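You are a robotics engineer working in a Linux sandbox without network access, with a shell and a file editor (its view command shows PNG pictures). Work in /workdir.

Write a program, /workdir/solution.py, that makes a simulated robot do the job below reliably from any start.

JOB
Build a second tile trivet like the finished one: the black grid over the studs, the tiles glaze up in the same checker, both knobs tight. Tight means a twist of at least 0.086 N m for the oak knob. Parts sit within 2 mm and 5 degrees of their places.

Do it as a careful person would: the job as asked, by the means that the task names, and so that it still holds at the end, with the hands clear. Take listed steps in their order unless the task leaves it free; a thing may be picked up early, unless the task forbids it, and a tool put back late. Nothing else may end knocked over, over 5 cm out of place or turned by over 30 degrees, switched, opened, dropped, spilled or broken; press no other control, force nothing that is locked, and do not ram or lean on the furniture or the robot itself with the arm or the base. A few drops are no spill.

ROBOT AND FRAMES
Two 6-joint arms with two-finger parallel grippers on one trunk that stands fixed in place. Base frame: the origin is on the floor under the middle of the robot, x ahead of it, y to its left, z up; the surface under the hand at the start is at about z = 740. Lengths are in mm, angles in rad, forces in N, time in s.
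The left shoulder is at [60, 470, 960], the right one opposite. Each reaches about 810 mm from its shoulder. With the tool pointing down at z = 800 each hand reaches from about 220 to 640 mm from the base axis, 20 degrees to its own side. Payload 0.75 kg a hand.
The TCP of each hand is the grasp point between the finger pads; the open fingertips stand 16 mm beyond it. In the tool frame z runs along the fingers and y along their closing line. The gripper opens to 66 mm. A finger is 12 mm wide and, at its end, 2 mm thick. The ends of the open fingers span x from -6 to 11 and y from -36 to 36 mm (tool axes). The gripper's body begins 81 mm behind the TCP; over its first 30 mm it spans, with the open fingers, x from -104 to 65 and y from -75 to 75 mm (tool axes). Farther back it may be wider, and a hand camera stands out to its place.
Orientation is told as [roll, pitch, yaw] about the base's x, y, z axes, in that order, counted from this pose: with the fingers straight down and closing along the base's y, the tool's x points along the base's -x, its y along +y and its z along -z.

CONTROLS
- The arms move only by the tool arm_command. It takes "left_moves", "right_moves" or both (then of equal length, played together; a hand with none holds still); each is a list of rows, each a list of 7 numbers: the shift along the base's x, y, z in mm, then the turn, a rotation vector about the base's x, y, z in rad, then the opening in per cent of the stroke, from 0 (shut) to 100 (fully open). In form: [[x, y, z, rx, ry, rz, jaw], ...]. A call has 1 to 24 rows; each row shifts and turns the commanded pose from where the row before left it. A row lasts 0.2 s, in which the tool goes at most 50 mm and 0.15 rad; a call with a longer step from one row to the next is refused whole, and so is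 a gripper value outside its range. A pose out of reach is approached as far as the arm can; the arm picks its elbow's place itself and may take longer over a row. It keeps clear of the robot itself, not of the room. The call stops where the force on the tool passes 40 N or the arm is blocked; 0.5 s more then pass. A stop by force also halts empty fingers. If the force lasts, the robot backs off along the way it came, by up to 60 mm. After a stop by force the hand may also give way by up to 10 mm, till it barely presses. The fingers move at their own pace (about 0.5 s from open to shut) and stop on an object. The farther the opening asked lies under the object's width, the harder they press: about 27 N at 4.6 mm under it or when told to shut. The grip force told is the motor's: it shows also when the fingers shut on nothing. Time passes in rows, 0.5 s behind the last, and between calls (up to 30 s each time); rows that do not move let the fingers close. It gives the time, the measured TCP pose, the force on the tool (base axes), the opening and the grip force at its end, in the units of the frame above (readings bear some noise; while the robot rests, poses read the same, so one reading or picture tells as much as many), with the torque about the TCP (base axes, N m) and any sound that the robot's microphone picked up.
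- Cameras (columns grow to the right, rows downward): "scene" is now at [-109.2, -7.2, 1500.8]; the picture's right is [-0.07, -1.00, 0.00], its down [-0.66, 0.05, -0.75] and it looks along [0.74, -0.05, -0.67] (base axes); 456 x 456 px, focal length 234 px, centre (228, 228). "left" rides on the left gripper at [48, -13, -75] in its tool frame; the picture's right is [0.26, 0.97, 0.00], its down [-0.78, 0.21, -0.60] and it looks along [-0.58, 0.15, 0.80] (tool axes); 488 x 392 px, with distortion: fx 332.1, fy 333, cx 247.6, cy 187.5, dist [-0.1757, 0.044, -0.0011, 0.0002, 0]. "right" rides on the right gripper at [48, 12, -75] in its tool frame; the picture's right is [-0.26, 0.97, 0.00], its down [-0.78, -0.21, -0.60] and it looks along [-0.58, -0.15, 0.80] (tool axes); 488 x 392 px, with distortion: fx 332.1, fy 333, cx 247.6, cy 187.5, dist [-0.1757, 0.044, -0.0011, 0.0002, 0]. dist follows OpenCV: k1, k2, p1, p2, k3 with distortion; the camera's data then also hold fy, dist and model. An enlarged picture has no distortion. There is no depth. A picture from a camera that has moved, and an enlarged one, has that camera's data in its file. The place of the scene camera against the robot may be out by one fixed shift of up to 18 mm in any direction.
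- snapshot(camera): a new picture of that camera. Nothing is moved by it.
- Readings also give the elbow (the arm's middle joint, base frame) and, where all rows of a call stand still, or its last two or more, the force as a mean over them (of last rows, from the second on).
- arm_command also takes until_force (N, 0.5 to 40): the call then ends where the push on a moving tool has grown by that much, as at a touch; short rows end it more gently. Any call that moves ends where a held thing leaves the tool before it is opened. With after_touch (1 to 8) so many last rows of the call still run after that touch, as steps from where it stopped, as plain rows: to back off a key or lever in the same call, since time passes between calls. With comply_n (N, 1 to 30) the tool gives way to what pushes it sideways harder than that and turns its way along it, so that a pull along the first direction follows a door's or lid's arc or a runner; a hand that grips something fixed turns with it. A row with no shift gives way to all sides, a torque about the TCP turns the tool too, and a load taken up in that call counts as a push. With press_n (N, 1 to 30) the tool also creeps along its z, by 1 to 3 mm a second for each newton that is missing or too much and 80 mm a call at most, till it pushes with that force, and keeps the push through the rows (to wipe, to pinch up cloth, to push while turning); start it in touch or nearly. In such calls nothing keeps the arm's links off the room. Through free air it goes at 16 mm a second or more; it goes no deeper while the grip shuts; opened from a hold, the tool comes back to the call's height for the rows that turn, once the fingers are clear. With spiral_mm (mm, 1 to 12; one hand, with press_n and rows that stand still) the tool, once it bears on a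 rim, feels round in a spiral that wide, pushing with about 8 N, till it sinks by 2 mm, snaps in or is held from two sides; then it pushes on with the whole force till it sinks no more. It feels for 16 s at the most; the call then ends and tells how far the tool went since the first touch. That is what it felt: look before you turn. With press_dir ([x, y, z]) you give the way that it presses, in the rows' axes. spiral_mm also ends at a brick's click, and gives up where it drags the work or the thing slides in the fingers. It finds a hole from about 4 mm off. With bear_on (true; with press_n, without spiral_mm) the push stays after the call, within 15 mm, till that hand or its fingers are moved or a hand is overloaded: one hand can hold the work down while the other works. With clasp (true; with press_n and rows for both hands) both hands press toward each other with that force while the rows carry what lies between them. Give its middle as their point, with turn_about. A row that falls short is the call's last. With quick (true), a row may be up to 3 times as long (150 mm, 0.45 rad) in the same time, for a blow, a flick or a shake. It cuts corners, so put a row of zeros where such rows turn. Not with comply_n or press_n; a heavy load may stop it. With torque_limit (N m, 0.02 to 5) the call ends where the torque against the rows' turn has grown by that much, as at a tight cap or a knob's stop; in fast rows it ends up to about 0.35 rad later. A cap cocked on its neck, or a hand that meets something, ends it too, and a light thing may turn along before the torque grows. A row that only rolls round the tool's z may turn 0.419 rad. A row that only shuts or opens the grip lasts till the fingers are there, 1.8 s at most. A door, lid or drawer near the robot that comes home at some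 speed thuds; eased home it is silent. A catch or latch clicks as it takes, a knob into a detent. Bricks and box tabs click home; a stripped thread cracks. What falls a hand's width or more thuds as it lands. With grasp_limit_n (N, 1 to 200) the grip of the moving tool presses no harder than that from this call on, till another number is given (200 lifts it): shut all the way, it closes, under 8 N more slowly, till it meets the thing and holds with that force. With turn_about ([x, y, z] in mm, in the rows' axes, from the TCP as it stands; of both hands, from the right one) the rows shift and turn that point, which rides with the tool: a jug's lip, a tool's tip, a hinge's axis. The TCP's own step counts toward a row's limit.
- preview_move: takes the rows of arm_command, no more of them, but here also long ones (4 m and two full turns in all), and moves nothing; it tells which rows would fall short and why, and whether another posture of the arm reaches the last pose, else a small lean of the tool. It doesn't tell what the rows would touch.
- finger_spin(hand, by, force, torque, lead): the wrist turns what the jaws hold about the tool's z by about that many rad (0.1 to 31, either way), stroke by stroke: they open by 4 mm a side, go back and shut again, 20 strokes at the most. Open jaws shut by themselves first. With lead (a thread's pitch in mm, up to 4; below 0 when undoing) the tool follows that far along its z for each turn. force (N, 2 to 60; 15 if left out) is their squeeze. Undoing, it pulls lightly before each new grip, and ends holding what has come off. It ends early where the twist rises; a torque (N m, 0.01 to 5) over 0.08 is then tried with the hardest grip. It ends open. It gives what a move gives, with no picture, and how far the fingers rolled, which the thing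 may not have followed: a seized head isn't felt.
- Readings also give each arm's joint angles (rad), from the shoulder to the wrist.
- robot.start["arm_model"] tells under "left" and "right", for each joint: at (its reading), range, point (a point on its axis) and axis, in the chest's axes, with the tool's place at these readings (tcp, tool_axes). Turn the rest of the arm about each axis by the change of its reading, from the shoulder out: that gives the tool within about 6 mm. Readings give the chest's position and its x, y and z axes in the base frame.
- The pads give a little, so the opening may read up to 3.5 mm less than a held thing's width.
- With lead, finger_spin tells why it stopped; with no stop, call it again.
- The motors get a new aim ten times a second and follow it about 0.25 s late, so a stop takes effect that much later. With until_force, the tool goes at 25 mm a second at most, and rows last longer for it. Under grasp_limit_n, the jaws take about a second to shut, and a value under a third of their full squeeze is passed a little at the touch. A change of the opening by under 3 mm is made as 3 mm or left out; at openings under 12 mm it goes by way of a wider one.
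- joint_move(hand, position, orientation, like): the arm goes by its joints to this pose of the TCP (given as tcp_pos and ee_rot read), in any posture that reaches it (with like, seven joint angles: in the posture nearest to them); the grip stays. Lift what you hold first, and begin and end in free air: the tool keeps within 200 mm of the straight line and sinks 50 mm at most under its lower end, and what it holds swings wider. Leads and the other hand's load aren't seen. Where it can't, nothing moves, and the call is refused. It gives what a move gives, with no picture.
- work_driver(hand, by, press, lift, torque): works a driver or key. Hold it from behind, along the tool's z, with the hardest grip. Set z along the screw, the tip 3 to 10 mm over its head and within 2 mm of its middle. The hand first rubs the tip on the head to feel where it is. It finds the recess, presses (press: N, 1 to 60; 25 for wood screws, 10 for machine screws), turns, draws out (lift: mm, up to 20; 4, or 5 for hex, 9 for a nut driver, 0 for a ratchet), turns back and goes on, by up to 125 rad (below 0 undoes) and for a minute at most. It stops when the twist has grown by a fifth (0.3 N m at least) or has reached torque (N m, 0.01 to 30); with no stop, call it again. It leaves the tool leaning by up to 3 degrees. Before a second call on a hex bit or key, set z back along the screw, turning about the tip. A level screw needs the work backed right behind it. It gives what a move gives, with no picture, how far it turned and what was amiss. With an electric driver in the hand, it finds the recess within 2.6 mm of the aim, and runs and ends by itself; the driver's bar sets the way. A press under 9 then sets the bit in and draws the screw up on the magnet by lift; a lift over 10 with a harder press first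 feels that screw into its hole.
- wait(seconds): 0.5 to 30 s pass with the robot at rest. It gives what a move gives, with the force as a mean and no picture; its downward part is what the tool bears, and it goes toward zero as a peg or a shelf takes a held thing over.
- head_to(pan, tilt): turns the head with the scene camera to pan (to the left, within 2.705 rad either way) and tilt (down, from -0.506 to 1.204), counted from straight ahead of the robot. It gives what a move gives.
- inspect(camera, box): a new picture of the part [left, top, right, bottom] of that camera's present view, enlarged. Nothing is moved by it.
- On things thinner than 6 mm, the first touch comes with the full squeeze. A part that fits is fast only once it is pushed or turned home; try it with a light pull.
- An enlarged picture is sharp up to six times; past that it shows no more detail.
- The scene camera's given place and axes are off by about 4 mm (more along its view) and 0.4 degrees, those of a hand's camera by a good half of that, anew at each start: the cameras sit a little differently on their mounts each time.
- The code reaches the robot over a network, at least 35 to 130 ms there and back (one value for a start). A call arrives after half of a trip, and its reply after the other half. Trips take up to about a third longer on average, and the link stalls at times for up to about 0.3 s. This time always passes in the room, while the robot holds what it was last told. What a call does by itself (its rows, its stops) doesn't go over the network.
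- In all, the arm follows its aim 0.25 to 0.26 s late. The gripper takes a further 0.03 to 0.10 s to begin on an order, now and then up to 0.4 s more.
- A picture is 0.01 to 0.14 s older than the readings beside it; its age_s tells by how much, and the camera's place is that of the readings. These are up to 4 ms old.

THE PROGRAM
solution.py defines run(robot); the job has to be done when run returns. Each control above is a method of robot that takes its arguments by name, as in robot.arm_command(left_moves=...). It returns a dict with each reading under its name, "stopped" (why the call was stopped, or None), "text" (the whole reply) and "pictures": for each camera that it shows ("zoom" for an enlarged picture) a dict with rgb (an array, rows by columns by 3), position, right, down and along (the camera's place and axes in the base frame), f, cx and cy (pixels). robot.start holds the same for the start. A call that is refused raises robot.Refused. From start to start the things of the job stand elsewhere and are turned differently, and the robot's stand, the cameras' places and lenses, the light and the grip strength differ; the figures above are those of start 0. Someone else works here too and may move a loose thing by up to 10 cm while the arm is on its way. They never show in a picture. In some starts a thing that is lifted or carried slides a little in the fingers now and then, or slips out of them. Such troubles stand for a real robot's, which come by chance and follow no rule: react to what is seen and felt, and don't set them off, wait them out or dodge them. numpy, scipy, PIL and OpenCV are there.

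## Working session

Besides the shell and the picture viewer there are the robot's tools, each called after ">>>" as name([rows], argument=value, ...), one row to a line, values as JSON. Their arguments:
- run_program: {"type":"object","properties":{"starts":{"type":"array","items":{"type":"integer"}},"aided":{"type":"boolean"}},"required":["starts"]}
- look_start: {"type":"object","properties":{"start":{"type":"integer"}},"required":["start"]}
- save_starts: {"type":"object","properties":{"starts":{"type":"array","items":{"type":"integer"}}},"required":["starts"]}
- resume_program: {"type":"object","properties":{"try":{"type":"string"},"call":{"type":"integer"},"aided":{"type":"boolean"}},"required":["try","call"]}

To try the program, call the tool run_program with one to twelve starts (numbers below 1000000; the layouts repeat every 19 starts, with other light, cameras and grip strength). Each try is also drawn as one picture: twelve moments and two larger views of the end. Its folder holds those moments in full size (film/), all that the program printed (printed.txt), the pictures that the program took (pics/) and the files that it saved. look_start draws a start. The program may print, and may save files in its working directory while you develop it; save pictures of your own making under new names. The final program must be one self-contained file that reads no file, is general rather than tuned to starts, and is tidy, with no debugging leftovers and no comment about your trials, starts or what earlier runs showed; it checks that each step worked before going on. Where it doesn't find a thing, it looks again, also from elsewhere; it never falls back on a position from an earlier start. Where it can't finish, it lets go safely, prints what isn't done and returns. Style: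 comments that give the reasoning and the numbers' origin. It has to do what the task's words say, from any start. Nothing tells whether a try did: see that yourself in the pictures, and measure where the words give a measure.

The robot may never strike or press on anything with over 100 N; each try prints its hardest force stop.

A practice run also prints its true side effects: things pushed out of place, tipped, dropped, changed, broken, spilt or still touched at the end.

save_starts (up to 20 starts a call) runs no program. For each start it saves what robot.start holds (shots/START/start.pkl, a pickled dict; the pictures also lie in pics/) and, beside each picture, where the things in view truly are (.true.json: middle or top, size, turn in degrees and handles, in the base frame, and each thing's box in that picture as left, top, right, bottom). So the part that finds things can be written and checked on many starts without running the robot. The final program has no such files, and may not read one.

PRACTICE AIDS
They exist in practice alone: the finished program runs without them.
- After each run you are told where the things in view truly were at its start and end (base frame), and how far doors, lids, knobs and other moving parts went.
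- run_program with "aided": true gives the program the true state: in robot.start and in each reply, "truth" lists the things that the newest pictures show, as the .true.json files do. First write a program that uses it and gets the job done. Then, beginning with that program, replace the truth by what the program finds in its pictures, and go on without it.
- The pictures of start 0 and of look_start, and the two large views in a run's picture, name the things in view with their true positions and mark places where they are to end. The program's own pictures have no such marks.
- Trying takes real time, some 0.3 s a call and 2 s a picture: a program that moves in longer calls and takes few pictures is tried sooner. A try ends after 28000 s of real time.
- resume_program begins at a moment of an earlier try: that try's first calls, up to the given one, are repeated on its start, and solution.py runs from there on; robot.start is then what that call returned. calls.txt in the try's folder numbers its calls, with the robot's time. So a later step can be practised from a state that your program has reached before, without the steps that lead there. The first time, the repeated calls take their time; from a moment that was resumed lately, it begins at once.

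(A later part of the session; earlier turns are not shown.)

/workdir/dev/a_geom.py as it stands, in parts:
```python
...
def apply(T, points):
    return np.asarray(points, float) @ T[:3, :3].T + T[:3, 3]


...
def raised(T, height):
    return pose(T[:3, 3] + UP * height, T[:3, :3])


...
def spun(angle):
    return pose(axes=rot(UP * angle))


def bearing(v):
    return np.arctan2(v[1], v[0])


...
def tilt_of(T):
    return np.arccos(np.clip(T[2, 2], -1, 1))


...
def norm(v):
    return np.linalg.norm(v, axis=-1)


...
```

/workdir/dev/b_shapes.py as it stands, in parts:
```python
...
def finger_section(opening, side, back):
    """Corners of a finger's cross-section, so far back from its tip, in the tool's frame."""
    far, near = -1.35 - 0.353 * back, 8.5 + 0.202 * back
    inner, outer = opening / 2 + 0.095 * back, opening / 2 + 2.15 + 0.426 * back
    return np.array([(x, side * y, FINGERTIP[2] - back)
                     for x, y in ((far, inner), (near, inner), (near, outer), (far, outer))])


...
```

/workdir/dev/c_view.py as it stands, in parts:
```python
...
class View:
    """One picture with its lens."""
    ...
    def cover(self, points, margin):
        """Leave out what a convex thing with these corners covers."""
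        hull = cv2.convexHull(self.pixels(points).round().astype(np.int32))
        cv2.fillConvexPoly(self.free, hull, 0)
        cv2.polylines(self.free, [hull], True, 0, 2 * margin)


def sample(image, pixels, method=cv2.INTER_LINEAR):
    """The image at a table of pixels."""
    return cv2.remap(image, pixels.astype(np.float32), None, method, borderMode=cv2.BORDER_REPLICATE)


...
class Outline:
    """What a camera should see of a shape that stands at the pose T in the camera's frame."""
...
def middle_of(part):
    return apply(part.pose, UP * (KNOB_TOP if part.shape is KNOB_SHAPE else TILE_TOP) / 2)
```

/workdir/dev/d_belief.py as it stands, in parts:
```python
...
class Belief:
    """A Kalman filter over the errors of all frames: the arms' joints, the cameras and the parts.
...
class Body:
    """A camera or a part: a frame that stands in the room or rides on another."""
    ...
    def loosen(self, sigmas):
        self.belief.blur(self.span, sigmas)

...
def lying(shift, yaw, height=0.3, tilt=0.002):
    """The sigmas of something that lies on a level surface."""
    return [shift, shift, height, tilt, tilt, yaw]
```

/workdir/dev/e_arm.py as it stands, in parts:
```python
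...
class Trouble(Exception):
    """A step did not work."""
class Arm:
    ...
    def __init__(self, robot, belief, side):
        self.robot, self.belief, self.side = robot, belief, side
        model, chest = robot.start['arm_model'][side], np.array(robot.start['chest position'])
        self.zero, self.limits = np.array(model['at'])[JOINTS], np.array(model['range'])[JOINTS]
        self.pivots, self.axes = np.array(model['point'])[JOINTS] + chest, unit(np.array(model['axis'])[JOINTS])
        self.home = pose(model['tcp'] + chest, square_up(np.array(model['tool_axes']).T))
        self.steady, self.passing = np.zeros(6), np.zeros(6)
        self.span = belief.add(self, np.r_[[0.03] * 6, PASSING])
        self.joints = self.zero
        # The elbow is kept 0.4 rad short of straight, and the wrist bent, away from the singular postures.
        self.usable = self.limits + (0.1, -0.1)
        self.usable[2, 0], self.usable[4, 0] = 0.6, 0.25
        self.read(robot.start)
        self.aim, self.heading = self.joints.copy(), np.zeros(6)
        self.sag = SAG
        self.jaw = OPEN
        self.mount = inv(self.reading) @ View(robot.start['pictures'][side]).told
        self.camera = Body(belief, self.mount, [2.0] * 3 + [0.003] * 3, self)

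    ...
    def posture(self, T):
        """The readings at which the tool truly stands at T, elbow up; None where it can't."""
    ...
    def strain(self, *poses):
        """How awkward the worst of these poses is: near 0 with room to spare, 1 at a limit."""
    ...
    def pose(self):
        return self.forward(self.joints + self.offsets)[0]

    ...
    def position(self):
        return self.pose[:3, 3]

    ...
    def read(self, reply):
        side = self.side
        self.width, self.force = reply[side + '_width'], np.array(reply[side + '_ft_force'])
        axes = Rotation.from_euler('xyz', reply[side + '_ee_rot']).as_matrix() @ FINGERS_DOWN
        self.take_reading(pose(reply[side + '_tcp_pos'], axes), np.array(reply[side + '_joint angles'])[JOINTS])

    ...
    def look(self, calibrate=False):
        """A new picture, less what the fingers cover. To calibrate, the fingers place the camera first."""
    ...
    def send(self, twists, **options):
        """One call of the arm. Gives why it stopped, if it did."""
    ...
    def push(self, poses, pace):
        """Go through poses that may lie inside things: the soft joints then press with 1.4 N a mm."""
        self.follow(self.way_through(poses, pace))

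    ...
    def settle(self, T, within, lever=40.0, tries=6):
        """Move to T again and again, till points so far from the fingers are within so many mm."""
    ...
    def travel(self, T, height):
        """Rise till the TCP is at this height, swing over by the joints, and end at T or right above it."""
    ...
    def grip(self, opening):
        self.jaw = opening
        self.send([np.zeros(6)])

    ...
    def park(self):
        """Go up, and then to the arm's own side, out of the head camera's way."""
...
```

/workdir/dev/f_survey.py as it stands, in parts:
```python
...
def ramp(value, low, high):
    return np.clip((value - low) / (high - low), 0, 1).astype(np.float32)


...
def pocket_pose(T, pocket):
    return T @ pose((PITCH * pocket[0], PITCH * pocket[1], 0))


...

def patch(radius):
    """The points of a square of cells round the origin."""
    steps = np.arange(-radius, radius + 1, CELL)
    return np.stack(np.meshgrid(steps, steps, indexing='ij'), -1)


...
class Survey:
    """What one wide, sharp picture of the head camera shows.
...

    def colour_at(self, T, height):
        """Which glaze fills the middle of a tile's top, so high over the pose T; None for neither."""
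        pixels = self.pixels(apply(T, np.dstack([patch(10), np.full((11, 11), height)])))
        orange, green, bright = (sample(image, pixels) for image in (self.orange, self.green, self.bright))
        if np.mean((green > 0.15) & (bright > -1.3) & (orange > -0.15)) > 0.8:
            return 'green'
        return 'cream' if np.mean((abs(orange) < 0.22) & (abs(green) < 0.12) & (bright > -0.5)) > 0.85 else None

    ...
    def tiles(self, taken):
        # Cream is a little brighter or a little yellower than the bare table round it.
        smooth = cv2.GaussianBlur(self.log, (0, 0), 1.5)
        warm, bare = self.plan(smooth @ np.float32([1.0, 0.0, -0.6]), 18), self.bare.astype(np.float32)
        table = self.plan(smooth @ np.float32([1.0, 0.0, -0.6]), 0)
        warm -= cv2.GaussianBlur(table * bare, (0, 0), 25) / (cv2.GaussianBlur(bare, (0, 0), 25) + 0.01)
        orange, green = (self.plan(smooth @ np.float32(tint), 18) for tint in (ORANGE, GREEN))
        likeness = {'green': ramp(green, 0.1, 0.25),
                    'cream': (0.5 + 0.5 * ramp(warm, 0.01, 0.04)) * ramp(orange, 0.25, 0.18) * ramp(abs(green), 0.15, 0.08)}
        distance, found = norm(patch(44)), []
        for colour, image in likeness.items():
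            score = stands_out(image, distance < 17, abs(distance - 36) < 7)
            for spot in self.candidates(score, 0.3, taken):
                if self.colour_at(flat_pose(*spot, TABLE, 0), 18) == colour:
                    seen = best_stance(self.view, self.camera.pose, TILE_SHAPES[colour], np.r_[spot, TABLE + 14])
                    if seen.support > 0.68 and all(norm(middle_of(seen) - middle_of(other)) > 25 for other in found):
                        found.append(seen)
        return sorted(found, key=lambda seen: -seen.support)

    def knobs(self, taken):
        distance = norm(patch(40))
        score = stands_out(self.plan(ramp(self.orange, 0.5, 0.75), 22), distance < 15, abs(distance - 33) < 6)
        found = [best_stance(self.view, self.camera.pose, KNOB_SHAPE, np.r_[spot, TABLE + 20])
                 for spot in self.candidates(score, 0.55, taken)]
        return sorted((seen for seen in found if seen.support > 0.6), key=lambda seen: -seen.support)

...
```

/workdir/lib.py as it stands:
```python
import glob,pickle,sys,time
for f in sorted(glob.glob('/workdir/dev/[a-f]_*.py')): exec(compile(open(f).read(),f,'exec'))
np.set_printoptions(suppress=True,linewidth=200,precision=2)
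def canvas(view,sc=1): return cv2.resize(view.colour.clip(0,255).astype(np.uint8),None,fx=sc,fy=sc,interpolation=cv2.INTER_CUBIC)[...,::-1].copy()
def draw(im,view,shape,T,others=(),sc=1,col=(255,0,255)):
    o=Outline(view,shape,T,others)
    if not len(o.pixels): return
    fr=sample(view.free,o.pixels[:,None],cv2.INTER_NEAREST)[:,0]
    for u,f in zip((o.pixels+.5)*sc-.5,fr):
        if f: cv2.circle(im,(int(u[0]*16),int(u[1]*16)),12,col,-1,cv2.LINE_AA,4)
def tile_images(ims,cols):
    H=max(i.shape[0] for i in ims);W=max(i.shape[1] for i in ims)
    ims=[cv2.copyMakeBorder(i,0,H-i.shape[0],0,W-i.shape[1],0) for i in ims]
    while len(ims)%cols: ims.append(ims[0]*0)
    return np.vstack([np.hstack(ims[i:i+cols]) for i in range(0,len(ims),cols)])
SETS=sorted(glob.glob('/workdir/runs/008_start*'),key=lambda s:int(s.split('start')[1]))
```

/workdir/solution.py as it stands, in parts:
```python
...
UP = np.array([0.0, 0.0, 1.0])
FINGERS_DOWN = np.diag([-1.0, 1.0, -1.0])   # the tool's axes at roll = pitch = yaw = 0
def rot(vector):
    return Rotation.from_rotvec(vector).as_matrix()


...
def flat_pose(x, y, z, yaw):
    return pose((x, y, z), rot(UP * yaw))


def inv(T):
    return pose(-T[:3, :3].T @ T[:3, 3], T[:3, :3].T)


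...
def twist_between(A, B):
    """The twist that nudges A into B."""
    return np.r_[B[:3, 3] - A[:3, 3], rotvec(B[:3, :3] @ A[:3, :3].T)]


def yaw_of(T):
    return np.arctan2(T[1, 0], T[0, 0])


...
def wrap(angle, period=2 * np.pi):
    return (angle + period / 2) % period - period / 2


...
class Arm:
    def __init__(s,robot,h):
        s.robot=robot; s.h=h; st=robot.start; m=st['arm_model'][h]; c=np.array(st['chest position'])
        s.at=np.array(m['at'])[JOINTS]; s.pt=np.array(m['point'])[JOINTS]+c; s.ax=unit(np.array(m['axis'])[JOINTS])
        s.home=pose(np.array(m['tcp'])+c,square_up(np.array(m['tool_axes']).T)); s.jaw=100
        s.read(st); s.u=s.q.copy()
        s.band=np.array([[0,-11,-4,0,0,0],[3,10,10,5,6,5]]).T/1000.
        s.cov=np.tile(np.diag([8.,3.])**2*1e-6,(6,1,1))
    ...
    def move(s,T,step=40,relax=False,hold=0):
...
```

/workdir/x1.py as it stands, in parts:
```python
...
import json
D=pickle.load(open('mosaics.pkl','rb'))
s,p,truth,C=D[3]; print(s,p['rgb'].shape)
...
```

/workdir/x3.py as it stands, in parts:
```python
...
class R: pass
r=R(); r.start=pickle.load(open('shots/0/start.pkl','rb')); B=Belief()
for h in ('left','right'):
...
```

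```bash
cd /workdir && python - <<'E'
def sub(path,a,b):
    s=open(path).read(); assert s.count(a)==1,(path,a,s.count(a)); open(path,'w').write(s.replace(a,b))
sub('dev/e_arm.py','self.limits + (0.1, -0.1)','self.limits + (0.1, -0.1)\n        self.usable[1, 1] += 0.06')
sub('dev/f_survey.py','''                    if seen.support > 0.68 and all(norm(middle_of(seen) - middle_of(other)) > 25 for other in found):
                        found.append(seen)
        return sorted(found, key=lambda seen: -seen.support)
''','''                    if (seen.support > 0.68 and tilt_of(seen.pose) < 0.55 and 2 < middle_of(seen)[2] - TABLE < 32
                            and self.colour_at(seen.pose, TILE_TOP, 16) == colour):
                        found.append(seen)
        return distinct(found)
''')
sub('dev/f_survey.py','''        return sorted((seen for seen in found if seen.support > 0.6), key=lambda seen: -seen.support)''','''        return distinct(seen for seen in found if seen.support > 0.6)''')
sub('dev/f_survey.py','''    def colour_at(self, T, height):
        """Which glaze fills the middle of a tile's top, so high over the pose T; None for neither."""
        pixels = self.pixels(apply(T, np.dstack([patch(10), np.full((11, 11), height)])))''','''    def colour_at(self, T, height, radius=10):
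        """Which glaze fills a square so high over the pose T; None for neither."""
        pixels = self.pixels(apply(raised(T, height), np.pad(patch(radius), ((0, 0), (0, 0), (0, 1)))))''')
sub('dev/f_survey.py','apply(raised(T, height), np.pad','apply(T @ pose(UP * height), np.pad')
sub('dev/f_survey.py','''def patch(radius):''','''def distinct(sightings):
    """The best first, and without second finds of one part."""
    kept = []
    for seen in sorted(sightings, key=lambda seen: -seen.support):
        if all(norm(middle_of(seen) - middle_of(other)) > 22 for other in kept):
            kept.append(seen)
    return kept


def patch(radius):''')
E
python t4.py
```

```text
_start0 1 2 edge 308.0 true 11 minsup 0.80 maxerr 13 tilts [(26, 23)] false [] 0 18.0s
_start2 1 2 edge 248.0 true 11 minsup 0.83 maxerr 14 tilts [(25, 22), (10, 0)] false [] 0 17.8s
_start3 1 2 edge 254.0 true 11 minsup 0.84 maxerr 10 tilts [(11, 0), (11, 0)] false [0.7] 0 9.0s
_start5 1 2 edge 246.0 true 11 minsup 0.74 maxerr 12 tilts [(22, 19), (0, 20)] false [] 0 5.7s
_start6 1 2 edge 272.0 true 11 minsup 0.86 maxerr 6 tilts [(13, 14)] false [] 0 6.2s
_start7 1 2 edge 252.0 true 11 minsup 0.89 maxerr 11 tilts [(18, 17)] false [0.69] 0 16.0s
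_start9 1 2 edge 256.0 true 11 minsup 0.84 maxerr 13 tilts [] false [] 0 14.3s
start10 1 2 edge 246.0 true 11 minsup 0.77 maxerr 12 tilts [(19, 17), (17, 20)] false [] 0 6.5s
start14 1 2 edge 274.0 true 11 minsup 0.77 maxerr 5 tilts [(18, 16)] false [] 0 6.1s
start15 1 2 edge 298.0 true 11 minsup 0.81 maxerr 11 tilts [] false [0.7] 0 12.7s
start17 1 2 edge 310.0 true 11 minsup 0.77 maxerr 11 tilts [] false [] 0 17.0s
start56 1 2 edge 232.0 true 11 minsup 0.84 maxerr 12 tilts [(167, 169)] false [] 0 5.1s
```

```bash
cd /workdir && cat > dev/g_grasp.py <<'E'
# ---------------------------------------------------------------- choosing a grasp
# A hold is the tool's pose in the frame of the part that it grips.

Plan = namedtuple('Plan', 'cost arm part hold goal')
TILTS = np.array([0.0, -0.17, 0.17, -0.34, 0.34, -0.5, 0.5])
WIDTHS = {PLINTH_SHAPE: TAB, GRID_SHAPE: PITCH - POCKET, KNOB_SHAPE: 2 * HEAD_RADIUS,
          **{shape: TILE for shape in TILE_SHAPES.values()}}


def hold_at(point, tilt):
    """Fingertips at the point, closing along y and leaning toward +x, with the camera on the -x side."""
    return pose(point, rot(-LEFT * tilt) @ FINGERS_DOWN) @ pose(-FINGERTIP)


# The tips go half-way down a tile, which leaves them over the grid when it sits in its pocket.
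TILE_HOLDS = [hold_at((0, 0, 6.5), tilt) for tilt in TILTS]
# The grid is pinched by a bar of its middle pocket, so that it hangs in balance.
GRID_HOLDS = [spun(turn) @ hold_at((0, side * PITCH / 2, -2), tilt)
              for turn in (0, QUARTER) for side in (-1, 1) for tilt in TILTS[:5]]
TAB_HOLDS = [pose((106, 0, 0)) @ spun(turn) @ hold_at((0, 0, 7), tilt) for turn in (0, np.pi) for tilt in TILTS]
# To be turned, a knob has to lie on the tool's axis, with its head between the pads.
SPINNING_HOLD = pose((0, 0, 24), FINGERS_DOWN)
KNOB_HOLDS = [hold_at((0, 0, 21), tilt) @ pose(UP * 5) for tilt in TILTS]


def look_alikes(shape, T):
    """The poses that differ from T only by the shape's symmetry."""
    count = 12 if shape is KNOB_SHAPE else 4 if shape in TILE_SHAPES.values() else 2
    return [T @ spun(2 * np.pi * k / count) for k in range(count)]


def opening_for(shape):
    """7 mm of room for each finger."""
    return min(OPEN, WIDTHS[shape] + 14)


def cheapest(options, cost):
    return min(((cost(option), option) for option in options), key=lambda entry: entry[0], default=(np.inf, None))


def effort(arm, T, opening, obstacles=()):
    """What it costs to come down to the tool pose T: awkward joints, a slanted view, things in the way."""
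    cost = arm.strain(T, raised(T, 70))
    if cost == np.inf:
        return cost
    # The tool's x falls when the camera's side goes down, which gives a flat view of the work.
    cost += 1.5 * (1 - T[2, 2] ** 2) + 0.8 * max(0.0, -T[2, 0])
    fingers = np.vstack([finger_section(opening, side, back) for side in (-1, 1) for back in (0, 8, 16, 30)])
    body = apply(T, [(x, y, -81) for x in (-104, -20, 65) for y in (-75, 0, 75)])
    points = np.vstack([apply(T, fingers), body])
    for other in obstacles:
        cost += 4 * ramp(other.shape.gap(apply(inv(other.pose), points)), 4, -4)
    # Low over the table there are boards and cloths, and a wall stands beyond y = -650.
    return cost + 4 * ramp(body[:, 2].min() - TABLE, 35, 0) + 2 * ramp(abs(body[:, 1]).max(), 620, 660)


def plan_carry(arms, parts, holds, goals, obstacles):
    """The best way for one arm to take one of the parts to one of the goals; None if there is none."""
    best, shape = Plan(8.0, *[None] * 4), parts[0].shape
    for arm in arms:
        for hold in holds:
            put, goal = cheapest((T for goal in goals for T in look_alikes(shape, goal)),
                                 lambda T: effort(arm, T @ hold, WIDTHS[shape]))
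            for part in parts:
                if put >= best.cost:
                    break
                near = [other for other in obstacles if 12 < norm(other.pose[:3, 3] - part.pose[:3, 3]) < 250]
                take, source = cheapest(look_alikes(shape, part.pose),
                                        lambda T: effort(arm, T @ hold, opening_for(shape), near))
                if put + take < best.cost:
                    best = Plan(put + take, arm, part._replace(pose=source), hold, goal)
    return best if best.arm else None


E
cat > dev/h_job.py <<'E'
# ---------------------------------------------------------------- the job

CRUISE = TABLE + 115     # height of an empty hand's TCP on its way; the tallest thing in reach has 66 mm
STUDS = (-STUD_X, STUD_X)


def on_seat(seat, T, period, within):
    """Whether a part at T lies on a seat, to within so many mm and, by its symmetry, level and square."""
    local = inv(seat) @ T
    return (norm(local[:2, 3]) < within and abs(local[2, 3]) < within and tilt_of(local) < 0.03 * within
            and abs(wrap(yaw_of(local), period)) < 0.03 * within)


class Job:
    def __init__(self, robot):
        self.robot, self.belief = robot, Belief()
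        self.arms = [Arm(robot, self.belief, side) for side in ('left', 'right')]
        self.head = Head(robot, self.belief)
        self.plinth, self.grid, self.piece = (Body(self.belief, np.eye(4), np.ones(6), None, shape)
                                              for shape in (PLINTH_SHAPE, GRID_SHAPE, None))
        self.survey, self.pattern, self.loose = None, None, []
        self.calibrated, self.held = set(), None
        self.filled, self.tight = set(), set()

    # ---- what is where

    @property
    def grid_on(self):
        return self.grid.parent is self.plinth

    def seat(self, pocket):
        return pocket_pose(self.grid.pose, pocket)

    def stud(self, x):
        """Where a knob ends up on the stud at x."""
        return self.plinth.pose @ pose((x, 0, PLINTH_TOP + GRID_TOP))

    def fitted(self):
        """The plinth, the grid and the parts that are built in."""
        return ([self.plinth, self.grid]
                + [Sighting(TILE_SHAPES[self.pattern[pocket]], self.seat(pocket), 1) for pocket in self.filled]
                + [Sighting(KNOB_SHAPE, self.stud(x), 1) for x in self.tight])

    def find(self, body, guesses, view, others=()):
        """Start a plate anew from the first of the guesses (pose, sigmas) that the head's picture bears out."""
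        def misfit(guess):
            body.put(*guess)
            return 0.05 * guess[1][2] ** 0.5 - body.fit(view, self.head.camera, others)[2]
        guess = cheapest(guesses, misfit)[1]
        if guess is not None:
            body.put(*guess)
        if guess is None or not body.see(view, self.head.camera, others):
            raise Trouble('the plinth or the grid is not to be seen')

    def find_plates(self, survey):
        """Read the checker off the finished trivet, and find the plinth and the grid. Gives the trivets' poses."""
        grids = survey.grids()
        colours = [{pocket: survey.colour_at(pocket_pose(T, pocket), PLINTH_TOP + TILE_TOP) for pocket in POCKETS}
                   for T in grids]
        full = [k for k, seen in enumerate(colours) if len({(sum(pocket) % 2, seen[pocket]) for pocket in POCKETS}) == 2
                and set(seen.values()) == set(TILE_SHAPES)]
        if full:
            k = max(full, key=lambda k: grids[k][0, 3])      # once ours is full too, it is the nearer one
            self.pattern, self.model = colours[k], grids[k]
        if self.pattern is None:
            raise Trouble('the finished trivet is not to be seen')
        grids = [T for T in grids if norm(T[:3, 3] - self.model[:3, 3]) > 60][:1]
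        plinths = survey.plinths()[:1]
        if plinths:
            self.find(self.plinth, [(T, lying(6, 0.05)) for T in plinths], survey.view)
        # The grid lies on its rails or on the plinth, unless it has slipped or hangs on the studs.
        self.find(self.grid, [(raised(T, height), sigmas) for T in grids for height, sigmas in
                              ((RAILS, lying(6, 0.05, 0.7)), (5, lying(10, 0.05, 5, 0.1)), (30, lying(10, 0.05, 6, 0.1)))],
                  survey.view)
        if not plinths:
            below = flat_pose(*self.grid.position[:2], TABLE, yaw_of(self.grid.pose))
            self.find(self.plinth, [(below, lying(3, 0.03)), (below, lying(15, 0.15))], survey.view, [self.grid])
        self.check_grid(3.0)

    def check_grid(self, within):
        """If the grid lies over the studs, it moves with the plinth from now on."""
        seat = raised(self.plinth.pose, PLINTH_TOP)
        if on_seat(seat, self.grid.pose, np.pi, within):
            self.plinth.put(self.plinth.pose, lying(1, 0.01))
            self.grid.put(seat, lying(0.4, 0.003, 0.1, 0.001), self.plinth)
        return self.grid_on

    def take_stock(self):
        for arm in self.arms:
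            arm.park()
        first, survey = self.survey is None, self.head.survey()
        self.find_plates(survey)
        if first:      # that has placed the head camera, which was up to 18 mm off
            survey = Survey(survey.view, self.head.camera)
        self.survey = survey
        taken = [(self.model, 45), (self.plinth.pose, 10)]
        self.loose = survey.tiles(taken) + survey.knobs(taken)
        for pocket in POCKETS if self.grid_on else ():
            colour = survey.colour_at(self.seat(pocket), TILE_TOP)
            if colour is None:
                self.filled.discard(pocket)
            elif pocket not in self.filled:
                seen = best_stance(survey.view, self.head.camera.pose, TILE_SHAPES[colour],
                                   apply(self.seat(pocket), UP * TILE_TOP / 2), self.fitted())
                if colour == self.pattern[pocket] and on_seat(self.seat(pocket), seen.pose, QUARTER, 2.5):
                    self.filled.add(pocket)
                elif seen.support > 0.6:
                    self.loose.append(seen)

    def see_plate(self, arm, view, plate):
        """Place the plinth or the grid by a hand's picture; if it isn't there, look round its place."""
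        others = self.fitted() + ([self.piece] if self.held else [])
        for shift in (0, 5):
            (plate.parent if plate.parent is self.plinth else plate).loosen(lying(shift, shift / 100, 0, 0))
            if plate.see(view, arm.camera, others):
                return
        raise Trouble('the plinth or the grid is not where it was')

    def use(self, arm):
        """Clear the other arm away. Before an arm's first work, two looks at the trivet calibrate it."""
        for other in self.arms:
            if other is not arm:
                other.park()
        if arm in self.calibrated:
            return
        plate = self.grid if self.grid_on else self.plinth
        way = bearing(plate.position - arm.pivots[1])
        for distance, turn, tilt in ((340, 0.0, 0.0), (260, 0.5, -0.2)):
            T = pose(axes=rot(UP * (way + turn))) @ hold_at((0, 0, 0), tilt)
            T[:3, 3] += plate.position - apply(T @ arm.mount, UP * distance)
            arm.travel(T, CRUISE)
            self.see_plate(arm, arm.look(calibrate=True), plate)
        self.calibrated.add(arm)

    # ---- taking and leaving things

    def grab(self, arm, body, hold):
        """From above the body: go down, shut the fingers, and check by the opening that they have it."""
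        arm.move(raised(body.pose @ hold, 2), 12)
        arm.settle(body.pose @ hold, 1.6, 20, 4)
        arm.grip(0)
        if abs(arm.width - WIDTHS[body.shape]) > 4:
            raise Trouble('the fingers did not get hold of the part')
        self.held = Plan(0, arm, body, hold, body.pose)
        body.put(body.pose, [1.5, 1.5, 1.5, 0.03, 0.03, 0.03], arm)

    def see_held(self, view):
        """Place the held part in the hand, where it may have slid."""
        arm, body = self.held.arm, self.held.part
        if abs(arm.width - WIDTHS[body.shape]) > 4:
            raise Trouble('the part has slipped out of the fingers')
        for slide in (1, 5):
            body.loosen(slide * np.array([0.8, 0.2, 0.8, 0.005, 0.03, 0.005]))
            if body.see(view, arm.camera, needed=0.5):
                return
        raise Trouble('the part is not to be seen between the fingers')

    def tool_for(self, T):
        """The tool's pose that brings the held part to T."""
        return T @ inv(self.held.part.local)

    def release(self, room=8.0):
        """Open the fingers by so many mm, and lift the hand clear."""
        arm, body = self.held.arm, self.held.part
        arm.grip(min(OPEN, WIDTHS[body.shape] + room))
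        body.put(body.pose, [2, 2, 2, 0.03, 0.03, 0.03])
        self.held = None
        arm.move(raised(arm.pose, 45), 15)

    def set_down(self, T):
        """Lower the held part till it stands at T, and leave it there."""
        arm = self.held.arm
        arm.move(self.tool_for(raised(T, 6)), 15)
        arm.settle(self.tool_for(raised(T, 4)), 2.0, 20, 3)
        arm.push([self.tool_for(raised(T, -2))], 3)
        self.release(14)

    def see_piece(self, arm, part):
        """Look at a loose tile or knob from the hand; gives what is seen there."""
        view = arm.look()
        others = self.fitted() + [other for other in self.loose if norm(middle_of(other) - middle_of(part)) > 12]
        seen = best_stance(view, arm.camera.pose, part.shape, middle_of(part), others)
        if seen.support < 0.6:
            raise Trouble('a part is not where it was')
        return seen

    def take_piece(self, parts, choose):
        """Take one of these tiles or knobs, as planned by choose(parts), and lift it. Gives the plan."""
        plan = choose(parts)
        arm, before = plan.arm, plan.part
        self.use(arm)
        arm.jaw = opening_for(before.shape)
        arm.travel(raised(before.pose @ plan.hold, 70), CRUISE)
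        seen = self.see_piece(arm, before)
        self.loose = [other for other in self.loose if norm(middle_of(other) - middle_of(before)) > 12] + [seen]
        plan = choose([seen])
        if plan.arm is not arm:
            arm = plan.arm
            self.use(arm)
            arm.jaw = opening_for(seen.shape)
        piece, level = self.piece, tilt_of(seen.pose) < 0.03
        piece.shape = seen.shape
        piece.put(plan.part.pose, lying(3, 0.04, 2, 0.004 if level else 0.04))
        if norm(twist_between(arm.pose, piece.pose @ plan.hold)[3:]) > 0.3:
            arm.travel(raised(piece.pose @ plan.hold, 70), CRUISE)
        # The last look is from just over the part, in case it has been moved in the meantime.
        arm.move(raised(piece.pose @ plan.hold, 26), 15)
        self.loose.pop()
        if not piece.see(arm.look(), arm.camera, self.fitted() + self.loose):
            raise Trouble('a part is not where it was')
        self.grab(arm, piece, plan.hold)
        arm.move(raised(arm.pose, 30), 10)
        return plan

    def carry(self, goal, height):
        """Carry the held part low, so that it would not fall far, to so high over a goal on the trivet.

        Looks at the part and the trivet from there, and gives the goal as it is known then.
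        """
        arm, plate = self.held.arm, self.grid if self.grid_on else self.plinth
        local, T = inv(plate.pose) @ goal, self.tool_for(raised(goal, height))
        arm.travel(T, T[2, 3])
        self.look_over(plate)
        return plate.pose @ local

    def look_over(self, plate):
        view = self.held.arm.look()
        self.see_held(view)
        self.see_plate(self.held.arm, view, plate)

    def touched(self):
        """The trivet slides at a few newtons, and the grid has some play on the studs."""
        self.plinth.loosen(lying(2, 0.02, 0, 0))
        self.grid.loosen(lying(0.3, 0.002, 0, 0))

    # ---- the plinth

    def plan_drag(self):
        """Where to the plinth has to go, so that the arms reach all of it from above, and by which way."""
        room = np.minimum(self.survey.room(self.plinth.pose, self.loose), PLAN[..., 0] - self.survey.edge + 4)
        rim = np.vstack([PLINTH_SHAPE.samples[::3, :3], *PLINTH_SHAPE.corners])
        here, yaw = self.plinth.position[:2], yaw_of(self.plinth.pose)

        def crowding(spot, turn):
            cells = (apply(flat_pose(*spot, TABLE, turn), rim)[:, 1::-1] - PLAN[0, 0, ::-1]) / CELL
            return max(0.0, 10 - sample(room.astype(np.float32), cells[None]).min())

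        spots = PLAN[::3, ::3][norm(PLAN[::3, ::3] - here) < 260]
        _, goal = cheapest(spots, lambda spot: max(norm(spot - arm.pivots[1, :2]) for arm in self.arms)
                           + 30 * crowding(spot, QUARTER))
        if norm(goal - here) < 20 and abs(wrap(yaw - QUARTER, np.pi)) < 0.15:
            return None
        # It is turned on the way to some spot that has room for that, and then drawn to the goal.
        turn = wrap(QUARTER - yaw, np.pi)
        ways = [np.vstack([np.linspace(np.r_[here, yaw], np.r_[here + share * (goal - here), yaw + angle], 9),
                           np.linspace(np.r_[here + share * (goal - here), yaw + angle], np.r_[goal, yaw + angle], 5)[1:]])
                for share in (0.0, 0.5, 1.0) for angle in (turn, turn - np.copysign(np.pi, turn))]
        options = []
        for way in ways:
            poses = [flat_pose(x, y, TABLE, a) for x, y, a in way]
            toll = max(crowding(step[:2], step[2]) for step in way) / 5 + 0.3 * abs(way[-1, 2] - yaw)
            for arm in self.arms:
                for hold in (spun(end) @ hold for end in (0, np.pi) for hold in TAB_HOLDS):
                    cost = toll + max(effort(arm, T @ hold, OPEN) for T in poses[::4])
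                    if cost < np.inf and abs(np.diff([arm.posture(T @ hold)[5] for T in poses[::4]])).max() < 2:
                        options.append(Plan(cost, arm, self.plinth, hold, poses))
        return cheapest(options, lambda plan: plan.cost)[1]

    def drag(self, plan):
        """Draw the plinth over the table by one of its tabs."""
        arm, plinth = plan.arm, self.plinth
        self.use(arm)
        arm.jaw = OPEN
        arm.travel(raised(plinth.pose @ plan.hold, 70), CRUISE)
        self.see_plate(arm, arm.look(), plinth)
        self.grab(arm, plinth, plan.hold)
        arm.push([self.tool_for(raised(T, 2)) for T in plan.goal[1:]], 10)
        arm.settle(self.tool_for(plan.goal[-1]), 3.0, 100, 2)
        self.release(OPEN)

    # ---- the grid

    def lay_grid(self):
        grid, plinth = self.grid, self.plinth
        plan = plan_carry(self.arms, [Sighting(GRID_SHAPE, grid.pose, 1)], GRID_HOLDS,
                          [raised(plinth.pose, PLINTH_TOP)], self.loose)
        if plan is None:
            raise Trouble('no arm reaches both the grid and the plinth')
        arm, hold, seat = plan.arm, inv(grid.pose) @ plan.part.pose @ plan.hold, inv(plinth.pose) @ plan.goal
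        seat = seat @ inv(plan.part.pose) @ grid.pose
        self.use(arm)
        # The grid will hide the plinth, so the hand sees the plinth first, from where it will be then.
        arm.jaw = opening_for(GRID_SHAPE)
        arm.travel(raised(plinth.pose @ seat @ hold, 110), CRUISE)
        self.see_plate(arm, arm.look(), plinth)
        arm.travel(raised(grid.pose @ hold, 90), CRUISE)
        self.see_plate(arm, arm.look(), grid)
        arm.move(raised(grid.pose @ hold, 25), 15)
        self.see_plate(arm, arm.look(), grid)
        self.grab(arm, grid, hold)
        arm.move(raised(arm.pose, 35), 8)
        T = self.tool_for(raised(plinth.pose @ seat, STUD_TOP - PLINTH_TOP + 18))
        arm.travel(T, T[2, 3])
        for height in (6, 4):
            self.see_held(arm.look())
            arm.settle(self.tool_for(raised(plinth.pose @ seat, STUD_TOP - PLINTH_TOP + height)), 1.0, STUD_X)
        self.see_from_head(arm)
        arm.settle(self.tool_for(raised(plinth.pose @ seat, STUD_TOP - PLINTH_TOP + 3)), 0.9, STUD_X)
        self.thread_grid(seat)
        self.release(14)
        grid.put(plinth.pose @ seat, lying(2, 0.02, 3, 0.02))
        self.touched()
        arm.park()
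        self.take_stock()
        if not self.grid_on:
            raise Trouble('the grid is not over the studs')

    def see_from_head(self, arm):
        """The head sees the held grid and the plinth under it in one picture."""
        view = self.head.look(apply(self.plinth.pose, np.vstack(PLINTH_SHAPE.corners) * (1.2, 1.2, 2)), 1400)
        into = inv(self.head.camera.pose) @ arm.pose
        view.cover(apply(into, [(x, y, z) for x in (-104, 70) for y in (-75, 75) for z in (-60, -240)]), 4)
        view.cover(apply(into, [(x, y, z) for x in (-25, 25) for y in (-30, 30) for z in (0, -60)]), 4)
        self.plinth.loosen(lying(0.5, 0.003, 0, 0))
        self.grid.see(view, self.head.camera)
        self.see_plate(self.head, view, self.plinth)

    def thread_grid(self, seat):
        arm = self.held.arm
        arm.push([self.tool_for(raised(self.plinth.pose @ seat, STUD_TOP - PLINTH_TOP - 1))], 2)
        if arm.send([np.zeros(6)] * 2, press_n=6, spiral_mm=4, press_dir=[0, 0, -1]):
            pass

    # ---- the tiles and the knobs

    def fetch(self, shape, holds, goal):
        """Take a loose part of this shape so that it can go to the goal; gives the goal as it is to be met.

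        Where no arm reaches both, the other arm hands the part on by setting it down on a tile.
        """
        def choose(parts):
            obstacles = self.fitted() + self.loose
            plan = plan_carry(self.arms, parts, holds, [goal], obstacles)
            if plan is None or plan.cost > 3.5:
                tops = [raised(self.seat(pocket), TILE_TOP) for pocket in self.filled]
                relays = [(plan_carry([giver], parts, KNOB_HOLDS if shape is KNOB_SHAPE else holds, [top], obstacles),
                           plan_carry([taker], [Sighting(shape, top, 1)], holds, [goal], []))
                          for top in tops for giver, taker in (self.arms, self.arms[::-1])]
                cost, relay = cheapest(relays, lambda pair: pair[0].cost + pair[1].cost if all(pair) else np.inf)
                if cost < (plan.cost if plan else np.inf):
                    plan = relay[0]
            if plan is None:
                raise Trouble('a part is out of reach')
            return plan

        wanted = len(STUDS) - len(self.tight) if shape is KNOB_SHAPE else sum(
            TILE_SHAPES[self.pattern[pocket]] is shape for pocket in set(POCKETS) - self.filled)
        parts = sorted((part for part in self.loose if part.shape is shape), key=lambda part: -part.support)[:wanted]
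        if not parts:
            raise Trouble('a tile or knob is not to be seen')
        for _ in range(3):
            plan = self.take_piece(parts, choose)
            if norm(plan.goal[:3, 3] - goal[:3, 3]) < 6:
                return plan.goal
            self.set_down(self.carry(plan.goal, 35))
            parts = [Sighting(shape, self.piece.pose, 1)]
            self.loose += parts
        raise Trouble('a part could not be handed on')

    def set_tile(self, pocket):
        """Set a tile into its pocket, which has about 1 mm of play: less than the hand's own scatter.

        So the tile is dipped in by one corner, 2.5 mm short of the pocket's corner each way, and slid on
        till both walls stop it. Then it is square over the pocket, and is levelled and pressed home.
        """
        shape = TILE_SHAPES[self.pattern[pocket]]
        goal = self.carry(self.fetch(shape, TILE_HOLDS, self.seat(pocket)), 40)
        arm, local = self.held.arm, inv(self.grid.pose) @ goal
        # The push goes away from the table's edge, and by turns to either side.
        corner = np.sign(goal[:3, :3].T @ (AHEAD + LEFT * (-1) ** len(self.filled))) * (1, 1, 0)

        def stage(shift, height, dip):
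            return self.tool_for(self.grid.pose @ local @ pose(shift * corner + UP * height, rot(np.cross(UP, corner) * dip)))

        arm.move(stage(-2.5, GRID_TOP + 9, 0.07), 12)
        self.look_over(self.grid)
        arm.settle(stage(-2.5, GRID_TOP + 6, 0.07), 1.3)
        arm.push([stage(-2.5, GRID_TOP - 2.5, 0.07), stage(3, GRID_TOP - 4, 0.07), stage(1.5, -2, 0)], 1.5)
        self.touched()
        self.release()
        view = arm.look()
        self.see_plate(arm, view, self.grid)
        seen = self.see_piece(arm, Sighting(shape, self.seat(pocket), 1))
        if not on_seat(self.seat(pocket), seen.pose, QUARTER, 2.0):
            self.loose.append(seen)
            raise Trouble('a tile did not go into its pocket')
        self.filled.add(pocket)

    def screw_knob(self, x):
        goal = self.carry(self.fetch(KNOB_SHAPE, [SPINNING_HOLD], self.stud(x)), 45)
        arm, local = self.held.arm, inv(self.plinth.pose) @ goal
        tip = STUD_TOP - PLINTH_TOP - GRID_TOP
        arm.move(self.tool_for(raised(goal, tip + 8)), 12)
        self.look_over(self.grid)
        arm.settle(self.tool_for(raised(self.plinth.pose @ local, tip + 3)), 0.8, 0)
        arm.push([self.tool_for(raised(self.plinth.pose @ local, tip - 1))], 2)
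        arm.send([np.zeros(6)] * 2, press_n=6, spiral_mm=4)
        for _ in range(4):
            reply = self.robot.finger_spin(hand=arm.side, by=31, lead=1.0, torque=0.15, force=25)
            arm.read(reply)
            if reply['stopped']:
                break
        arm.aim = arm.joints + arm.sag
        self.touched()
        self.release(20)
        self.tight.add(x)

    # ---- all of it

    def work(self):
        """Look over the table and carry on from there. Tells whether all was found done."""
        self.take_stock()
        if len(self.filled) == len(POCKETS) and len(self.tight) == len(STUDS):
            return True
        if not self.grid_on:
            plan = self.plan_drag()
            if plan:
                self.drag(plan)
                self.take_stock()
            self.lay_grid()
        left = self.arms[0].pivots[1]
        for pocket in sorted(set(POCKETS) - self.filled, key=lambda pocket: norm(self.seat(pocket)[:3, 3] - left)):
            self.set_tile(pocket)
        for x in STUDS:
            if x not in self.tight:
                self.screw_knob(x)
        return False


def run(robot):
    job = Job(robot)
    job.work()
E
cat > dev/z_log.py <<'E'


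# ================= development harness
import time, traceback, functools, pickle
np.set_printoptions(suppress=True, linewidth=200, precision=2)
LOG = dict(depth=0, clock=0, calls=0, n=0, view=None, im=None, truth=None)
def say(*a): print(f"{LOG['calls']:4d} {LOG['clock']:5.0f} " + '  ' * LOG['depth'] + ' '.join(str(x) for x in a))
def show(T): return f"{T[:3,3].round(1)} yaw{np.degrees(yaw_of(T)):.1f} tilt{np.degrees(tilt_of(T)):.1f}"
def name(s): return {PLINTH_SHAPE:'plinth',GRID_SHAPE:'grid',KNOB_SHAPE:'knob',TILE_SHAPES['green']:'green',TILE_SHAPES['cream']:'cream'}.get(s,'?')
class Spy:
    def __init__(s, robot):
        s.r = robot; s.Refused = robot.Refused; s.start = dict(robot.start); LOG['truth'] = s.start.get('truth')
        if 'arm_model' not in s.start or 'left' not in s.start.get('pictures', {}):
            s.start = dict(robot.wait(seconds=2)); s.start['arm_model'] = MODEL
            s.start['pictures'] = {h: robot.snapshot(camera=h)['pictures'][h] for h in ('left', 'right')}
    def __getattr__(s, n):
        def f(**k):
            r = getattr(s.r, n)(**k); LOG['calls'] += 1; LOG['clock'] = r.get('clock', LOG['clock'])
            if r.get('truth'): LOG['truth'] = r['truth']
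            if r.get('stopped') or n == 'finger_spin' or any(x in k for x in ('press_n', 'until_force', 'torque_limit')) or 'sound' in r['text']:
                t = [l for l in r['text'].split('\n') if not l.startswith(('left_', 'right_', 'chest', 'head', 'clock'))]
                say('>>', n, r.get('stopped'), ' | '.join(t)[:500])
            return r
        return f
def flush():
    if LOG['im'] is not None: cv2.imwrite(f"d{LOG['n']:04d}.jpg", LOG['im'], [cv2.IMWRITE_JPEG_QUALITY, 85])
    LOG['im'] = LOG['view'] = None
def paint(view, shape, T, others, ok):
    if LOG['view'] is not view:
        flush(); LOG['view'] = view; LOG['n'] = LOG['calls']; LOG['im'] = view.colour.clip(0, 255).astype(np.uint8)[..., ::-1].copy()
    o = Outline(view, shape, T, others)
    if len(o.pixels):
        for u, f in zip(o.pixels, sample(view.free, o.pixels[:, None], cv2.INTER_NEAREST)[:, 0]):
            if f: cv2.circle(LOG['im'], (int(u[0] * 16), int(u[1] * 16)), 10, (255, 0, 255) if ok else (0, 0, 255), -1, cv2.LINE_AA, 4)
def wrap_method(cls, n, before=None, after=None):
    f = getattr(cls, n)
    def g(s, *a, **k):
        if before: say(n, before(s, *a, **k))
        LOG['depth'] += bool(before)
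        try: r = f(s, *a, **k)
        finally: LOG['depth'] -= bool(before)
        if after: say(n + ':', after(s, r, *a, **k))
        return r
    setattr(cls, n, g)
_see = Body.see
def see(s, view, camera, others=(), needed=0.55):
    T0 = inv(camera.pose) @ s.pose; ok = _see(s, view, camera, others, needed); T = inv(camera.pose) @ s.pose; d = twist_between(T0, T)
    paint(view, s.shape, T, [(o.shape, inv(camera.pose) @ o.pose) for o in others if o is not s], ok)
    say(f"see {name(s.shape)} {s.support:.2f} d{norm(d[:3]):.1f}/{np.degrees(norm(d[3:])):.1f}", show(s.pose) if not isinstance(s.parent, Arm) else 'held ' + show(inv(s.local)))
    return ok
Body.see = see
_bs = best_stance
def best_stance(view, eye, shape, middle, others=()):
    r = _bs(view, eye, shape, middle, others)
    paint(view, shape, inv(eye) @ r.pose, [(o.shape, inv(eye) @ o.pose) for o in others], r.support > .6)
    if view.lens is not None: say(f"stance {name(shape)} {r.support:.2f} off{(middle_of(r)-middle).round(1)}", show(r.pose))
    return r
def miss(a, T):
    m = twist_between(T @ pose(FINGERTIP), a.pose @ pose(FINGERTIP)); return f"miss{m[:3].round(1)} {np.degrees(m[3:]).round(1)} F{a.force.round(0)}"
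wrap_method(Arm, 'settle', None, lambda s, r, T, *a: f"{r} " + miss(s, T))
wrap_method(Arm, 'push', None, lambda s, r, P, *a: miss(s, P[-1]))
wrap_method(Arm, 'travel', None, lambda s, r, T, h: f"{s.side} " + miss(s, raised(T, max(0, h - T[2, 3]))))
wrap_method(Arm, 'grip', None, lambda s, r, o: f"{o:.0f} -> {s.width}")
wrap_method(Job, 'take_stock', lambda s: '', lambda s, r: f"edge {s.survey.edge} on {s.grid_on} filled {len(s.filled)} loose " + ' '.join(f"{name(p.shape)[0]}{p.pose[:3,3].round().astype(int)}{p.support:.2f}" for p in s.loose))
wrap_method(Job, 'grab', lambda s, arm, body, hold: f"{arm.side} {name(body.shape)} tilt{np.degrees(np.arcsin(-(body.pose@hold)[2,0])):.0f} q{arm.joints}")
wrap_method(Job, 'release', lambda s, *a: 'at ' + show(s.held.part.pose))
for _n in ('drag', 'lay_grid', 'set_tile', 'screw_knob', 'set_down', 'thread_grid'):
    wrap_method(Job, _n, lambda s, *a: (f"cost {a[0].cost:.1f} to " + show(a[0].goal[-1]) if isinstance(a[0], Plan) else str(a[0])[:12]) if a else '')
_Trouble = Trouble.__init__
Trouble.__init__ = lambda s, m: (say('TROUBLE', m), _Trouble(s, m))[1]
_run = run
def run(robot):
    t = time.process_time()
    try: _run(Spy(robot))
    except Exception: print(traceback.format_exc()[-900:])
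    flush(); say('cpu', round(time.process_time() - t))
E
cat > build.sh <<'E'
#!/bin/bash
cd /workdir
if [ "$1" = final ]; then cat dev/[a-h]_*.py > solution.py; else
{ cat dev/[a-h]_*.py; python -c "
import pickle;print('MODEL =',repr(pickle.load(open('shots/0/start.pkl','rb'))['arm_model']))"; cat dev/z_log.py $1; } > solution.py; fi
python -m py_compile solution.py && wc -l solution.py
E
chmod +x build.sh; ./build.sh; sed -i 's/\[a-f\]/[a-h]/' lib.py
cat > x4.py <<'E'
from lib import *
class R: pass
D=pickle.load(open('mosaics.pkl','rb'))
for s,p,truth,C in D[:int(sys.argv[1])]:
    r=R(); r.start=pickle.load(open('shots/0/start.pkl','rb'))
    class H:
        def __init__(s,robot,B): s.v=View(p); s.camera=Body(B,s.v.told,[10]*3+[.007]*3)
        def survey(s): return Survey(s.v,s.camera)
    Head=H; Arm.park=lambda s:None
    j=Job(r); t=time.time(); j.take_stock(); t1=time.time(); pl=j.plan_drag(); t2=time.time()
    print(s[-7:],len(j.loose),j.grid_on,j.plinth.position,pl and (round(pl.cost,1),pl.arm.side,pl.goal[-1][:2,3],round(np.degrees(wrap(yaw_of(pl.goal[-1])-yaw_of(pl.goal[0]))))),round(t1-t),round(t2-t1))
    if pl: j.plinth.put(pl.goal[-1],np.ones(6))
    g=plan_carry(j.arms,[Sighting(GRID_SHAPE,j.grid.pose,1)],GRID_HOLDS,[raised(j.plinth.pose,20)],j.loose); print('  grid',g and (round(g.cost,1),g.arm.side,g.hold[2,0].round(2)),end=' ')
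    j.grid.put(raised(j.plinth.pose,20),np.ones(6))
    T=[x for x in j.loose if x.shape is TILE_SHAPES['green']]
    print([g and (round(float(g.cost),1),float(g.hold[2,0].round(1))) for k in POCKETS for g in [plan_carry(j.arms,T[-1:],TILE_HOLDS,[j.seat(k)],j.loose)]],round(time.time()-t2))
E
python x4.py 12
```

```text
1584 solution.pyTraceback (most recent call last):
  File "/workdir/x4.py", line 10, in <module>
    j=Job(r); t=time.time(); j.take_stock(); t1=time.time(); pl=j.plan_drag(); t2=time.time()
  File "/workdir/dev/h_job.py", line 18, in __init__
    self.head = Head(robot, self.belief)
                ~~~~^^^^^^^^^^^^^^^^^^^^
  File "/workdir/dev/f_survey.py", line 165, in __init__
    robot.head_to(pan=0.0, tilt=0.95)       # puts the near half of the table mid-picture
    ^^^^^^^^^^^^^
AttributeError: 'R' object has no attribute 'head_to'
```

```bash
cd /workdir && wc -l dev/[a-h]_*.py dev/z_log.py | tr '\n' ' '; sed -i 's/Head=H; /import lib; lib.Head=H; /' x4.py && python x4.py 12
```

```text
   99 dev/a_geom.py   161 dev/b_shapes.py   188 dev/c_view.py   100 dev/d_belief.py   257 dev/e_arm.py   186 dev/f_survey.py    74 dev/g_grasp.py   442 dev/h_job.py    76 dev/z_log.py  1583 total Traceback (most recent call last):
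  File "/workdir/x4.py", line 10, in <module>
    j=Job(r); t=time.time(); j.take_stock(); t1=time.time(); pl=j.plan_drag(); t2=time.time()
                             ~~~~~~~~~~~~^^
  File "/workdir/dev/h_job.py", line 92, in take_stock
    self.find_plates(survey)
    ~~~~~~~~~~~~~~~~^^^^^^^^
  File "/workdir/dev/h_job.py", line 66, in find_plates
    raise Trouble('the finished trivet is not to be seen')
lib.Trouble: the finished trivet is not to be seen
```

```bash
cd /workdir && python - <<'E'
s=open('dev/h_job.py').read()
a=s.index('    def find_plates('); b=s.index('    def check_grid(')
s=s[:a]+'''    def read_model(self, survey, grids):
        """Read the checker off the finished trivet. Once ours is full too, ours is the nearer one."""
        for T in sorted(grids, key=lambda T: -T[0, 3]):
            seen = [survey.colour_at(pocket_pose(T, pocket), PLINTH_TOP + TILE_TOP, 6) for pocket in POCKETS]
            for colours in (('green', 'cream'), ('cream', 'green')):
                pattern = {pocket: colours[sum(pocket) % 2] for pocket in POCKETS}
                if sum(colour == pattern[pocket] for pocket, colour in zip(POCKETS, seen)) >= 7:
                    self.pattern, self.model = pattern, T
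                    return
        if self.pattern is None:
            raise Trouble('the finished trivet is not to be seen')

    def find_plates(self, survey):
        grids, plinths = survey.grids(), survey.plinths()[:1]
        if plinths:
            self.find(self.plinth, [(T, lying(6, 0.05)) for T in plinths], survey.view)
        self.read_model(survey, grids)
        grids = [T for T in grids if norm(T[:3, 3] - self.model[:3, 3]) > 60][:1]
        # The grid lies on its rails or on the plinth, unless it has slipped or hangs on the studs.
        self.find(self.grid, [(raised(T, height), sigmas) for T in grids for height, sigmas in
                              ((RAILS, lying(6, 0.05, 0.7)), (5, lying(10, 0.05, 5, 0.1)), (30, lying(10, 0.05, 6, 0.1)))],
                  survey.view)
        if not plinths:
            below = flat_pose(*self.grid.position[:2], TABLE, yaw_of(self.grid.pose))
            self.find(self.plinth, [(below, lying(3, 0.03)), (below, lying(15, 0.15))], survey.view, [self.grid])
        self.check_grid(3.0)

'''+s[b:]
s=s.replace('''        first, survey = self.survey is None, self.head.survey()
        self.find_plates(survey)
        if first:      # that has placed the head camera, which was up to 18 mm off
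            survey = Survey(survey.view, self.head.camera)
        self.survey = survey
''','''        survey = self.head.survey()
        if self.survey is None:      # the head camera is up to 18 mm off, till a part of known size places it
            for T in survey.plinths()[:1]:
                self.find(self.plinth, [(T, lying(6, 0.05))], survey.view)
            survey = Survey(survey.view, self.head.camera)
        self.survey = survey
        self.find_plates(survey)
''')
open('dev/h_job.py','w').write(s)
E
python x4.py 12
```

```text
Traceback (most recent call last):
  File "/workdir/x4.py", line 10, in <module>
    j=Job(r); t=time.time(); j.take_stock(); t1=time.time(); pl=j.plan_drag(); t2=time.time()
                             ~~~~~~~~~~~~^^
  File "/workdir/dev/h_job.py", line 99, in take_stock
    self.find_plates(survey)
    ~~~~~~~~~~~~~~~~^^^^^^^^
  File "/workdir/dev/h_job.py", line 71, in find_plates
    self.read_model(survey, grids)
    ~~~~~~~~~~~~~~~^^^^^^^^^^^^^^^
  File "/workdir/dev/h_job.py", line 65, in read_model
    raise Trouble('the finished trivet is not to be seen')
lib.Trouble: the finished trivet is not to be seen
```

```bash
cd /workdir && cat > x5.py <<'E'
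from lib import *
D=pickle.load(open('mosaics.pkl','rb')); ims=[]
for s,p,truth,C in D:
    B=Belief(); v=View(p); cam=Body(B,v.told,[10]*3+[.007]*3); S=Survey(v,cam)
    P=S.plinths(); pl=Body(B,P[0],lying(6,.05),None,PLINTH_SHAPE); pl.see(v,cam); S=Survey(v,cam); G=S.grids(); T=max(G,key=lambda T:T[0,3])
    print(s[-7:],T[:2,3],''.join((S.colour_at(pocket_pose(T,k),PLINTH_TOP+TILE_TOP,6) or '-')[0] for k in POCKETS),[t['centre'] for t in truth if 'finished' in t['name']])
    im=canvas(v,2)
    for k in POCKETS: cv2.circle(im,tuple((2*S.pixels(apply(pocket_pose(T,k),UP*33.4))).astype(int).tolist()),3,(255,0,255),-1)
    u=(2*S.pixels(T[:3,3])).astype(int); ims.append(im[max(0,u[1]-150):u[1]+100,u[0]-170:u[0]+170])
cv2.imwrite('v/a.png',tile_images(ims,4))
E
python x5.py
```

```text
_start0 [802. 154.] --g-gc-cg []
_start2 [ 738. -118.] gcgcgcgcg []
_start3 [756. -92.] gcgcgcgcg []
_start5 [738.  32.] gcgcgcgcg []
_start6 [766.   2.] gcgcgcgcg []
_start7 [754. 120.] -cgcgcgcg []
_start9 [746. 104.] gcg-gcgcg []
start10 [748.  36.] gcgcgcgcg []
start14 [778.  42.] gcgcgcgcg []
start15 [784.  36.] gcgcgcgcg []
start17 [ 796. -106.] --g-gc-cg []
start56 [702. 106.] gcgcgcgcg []
```

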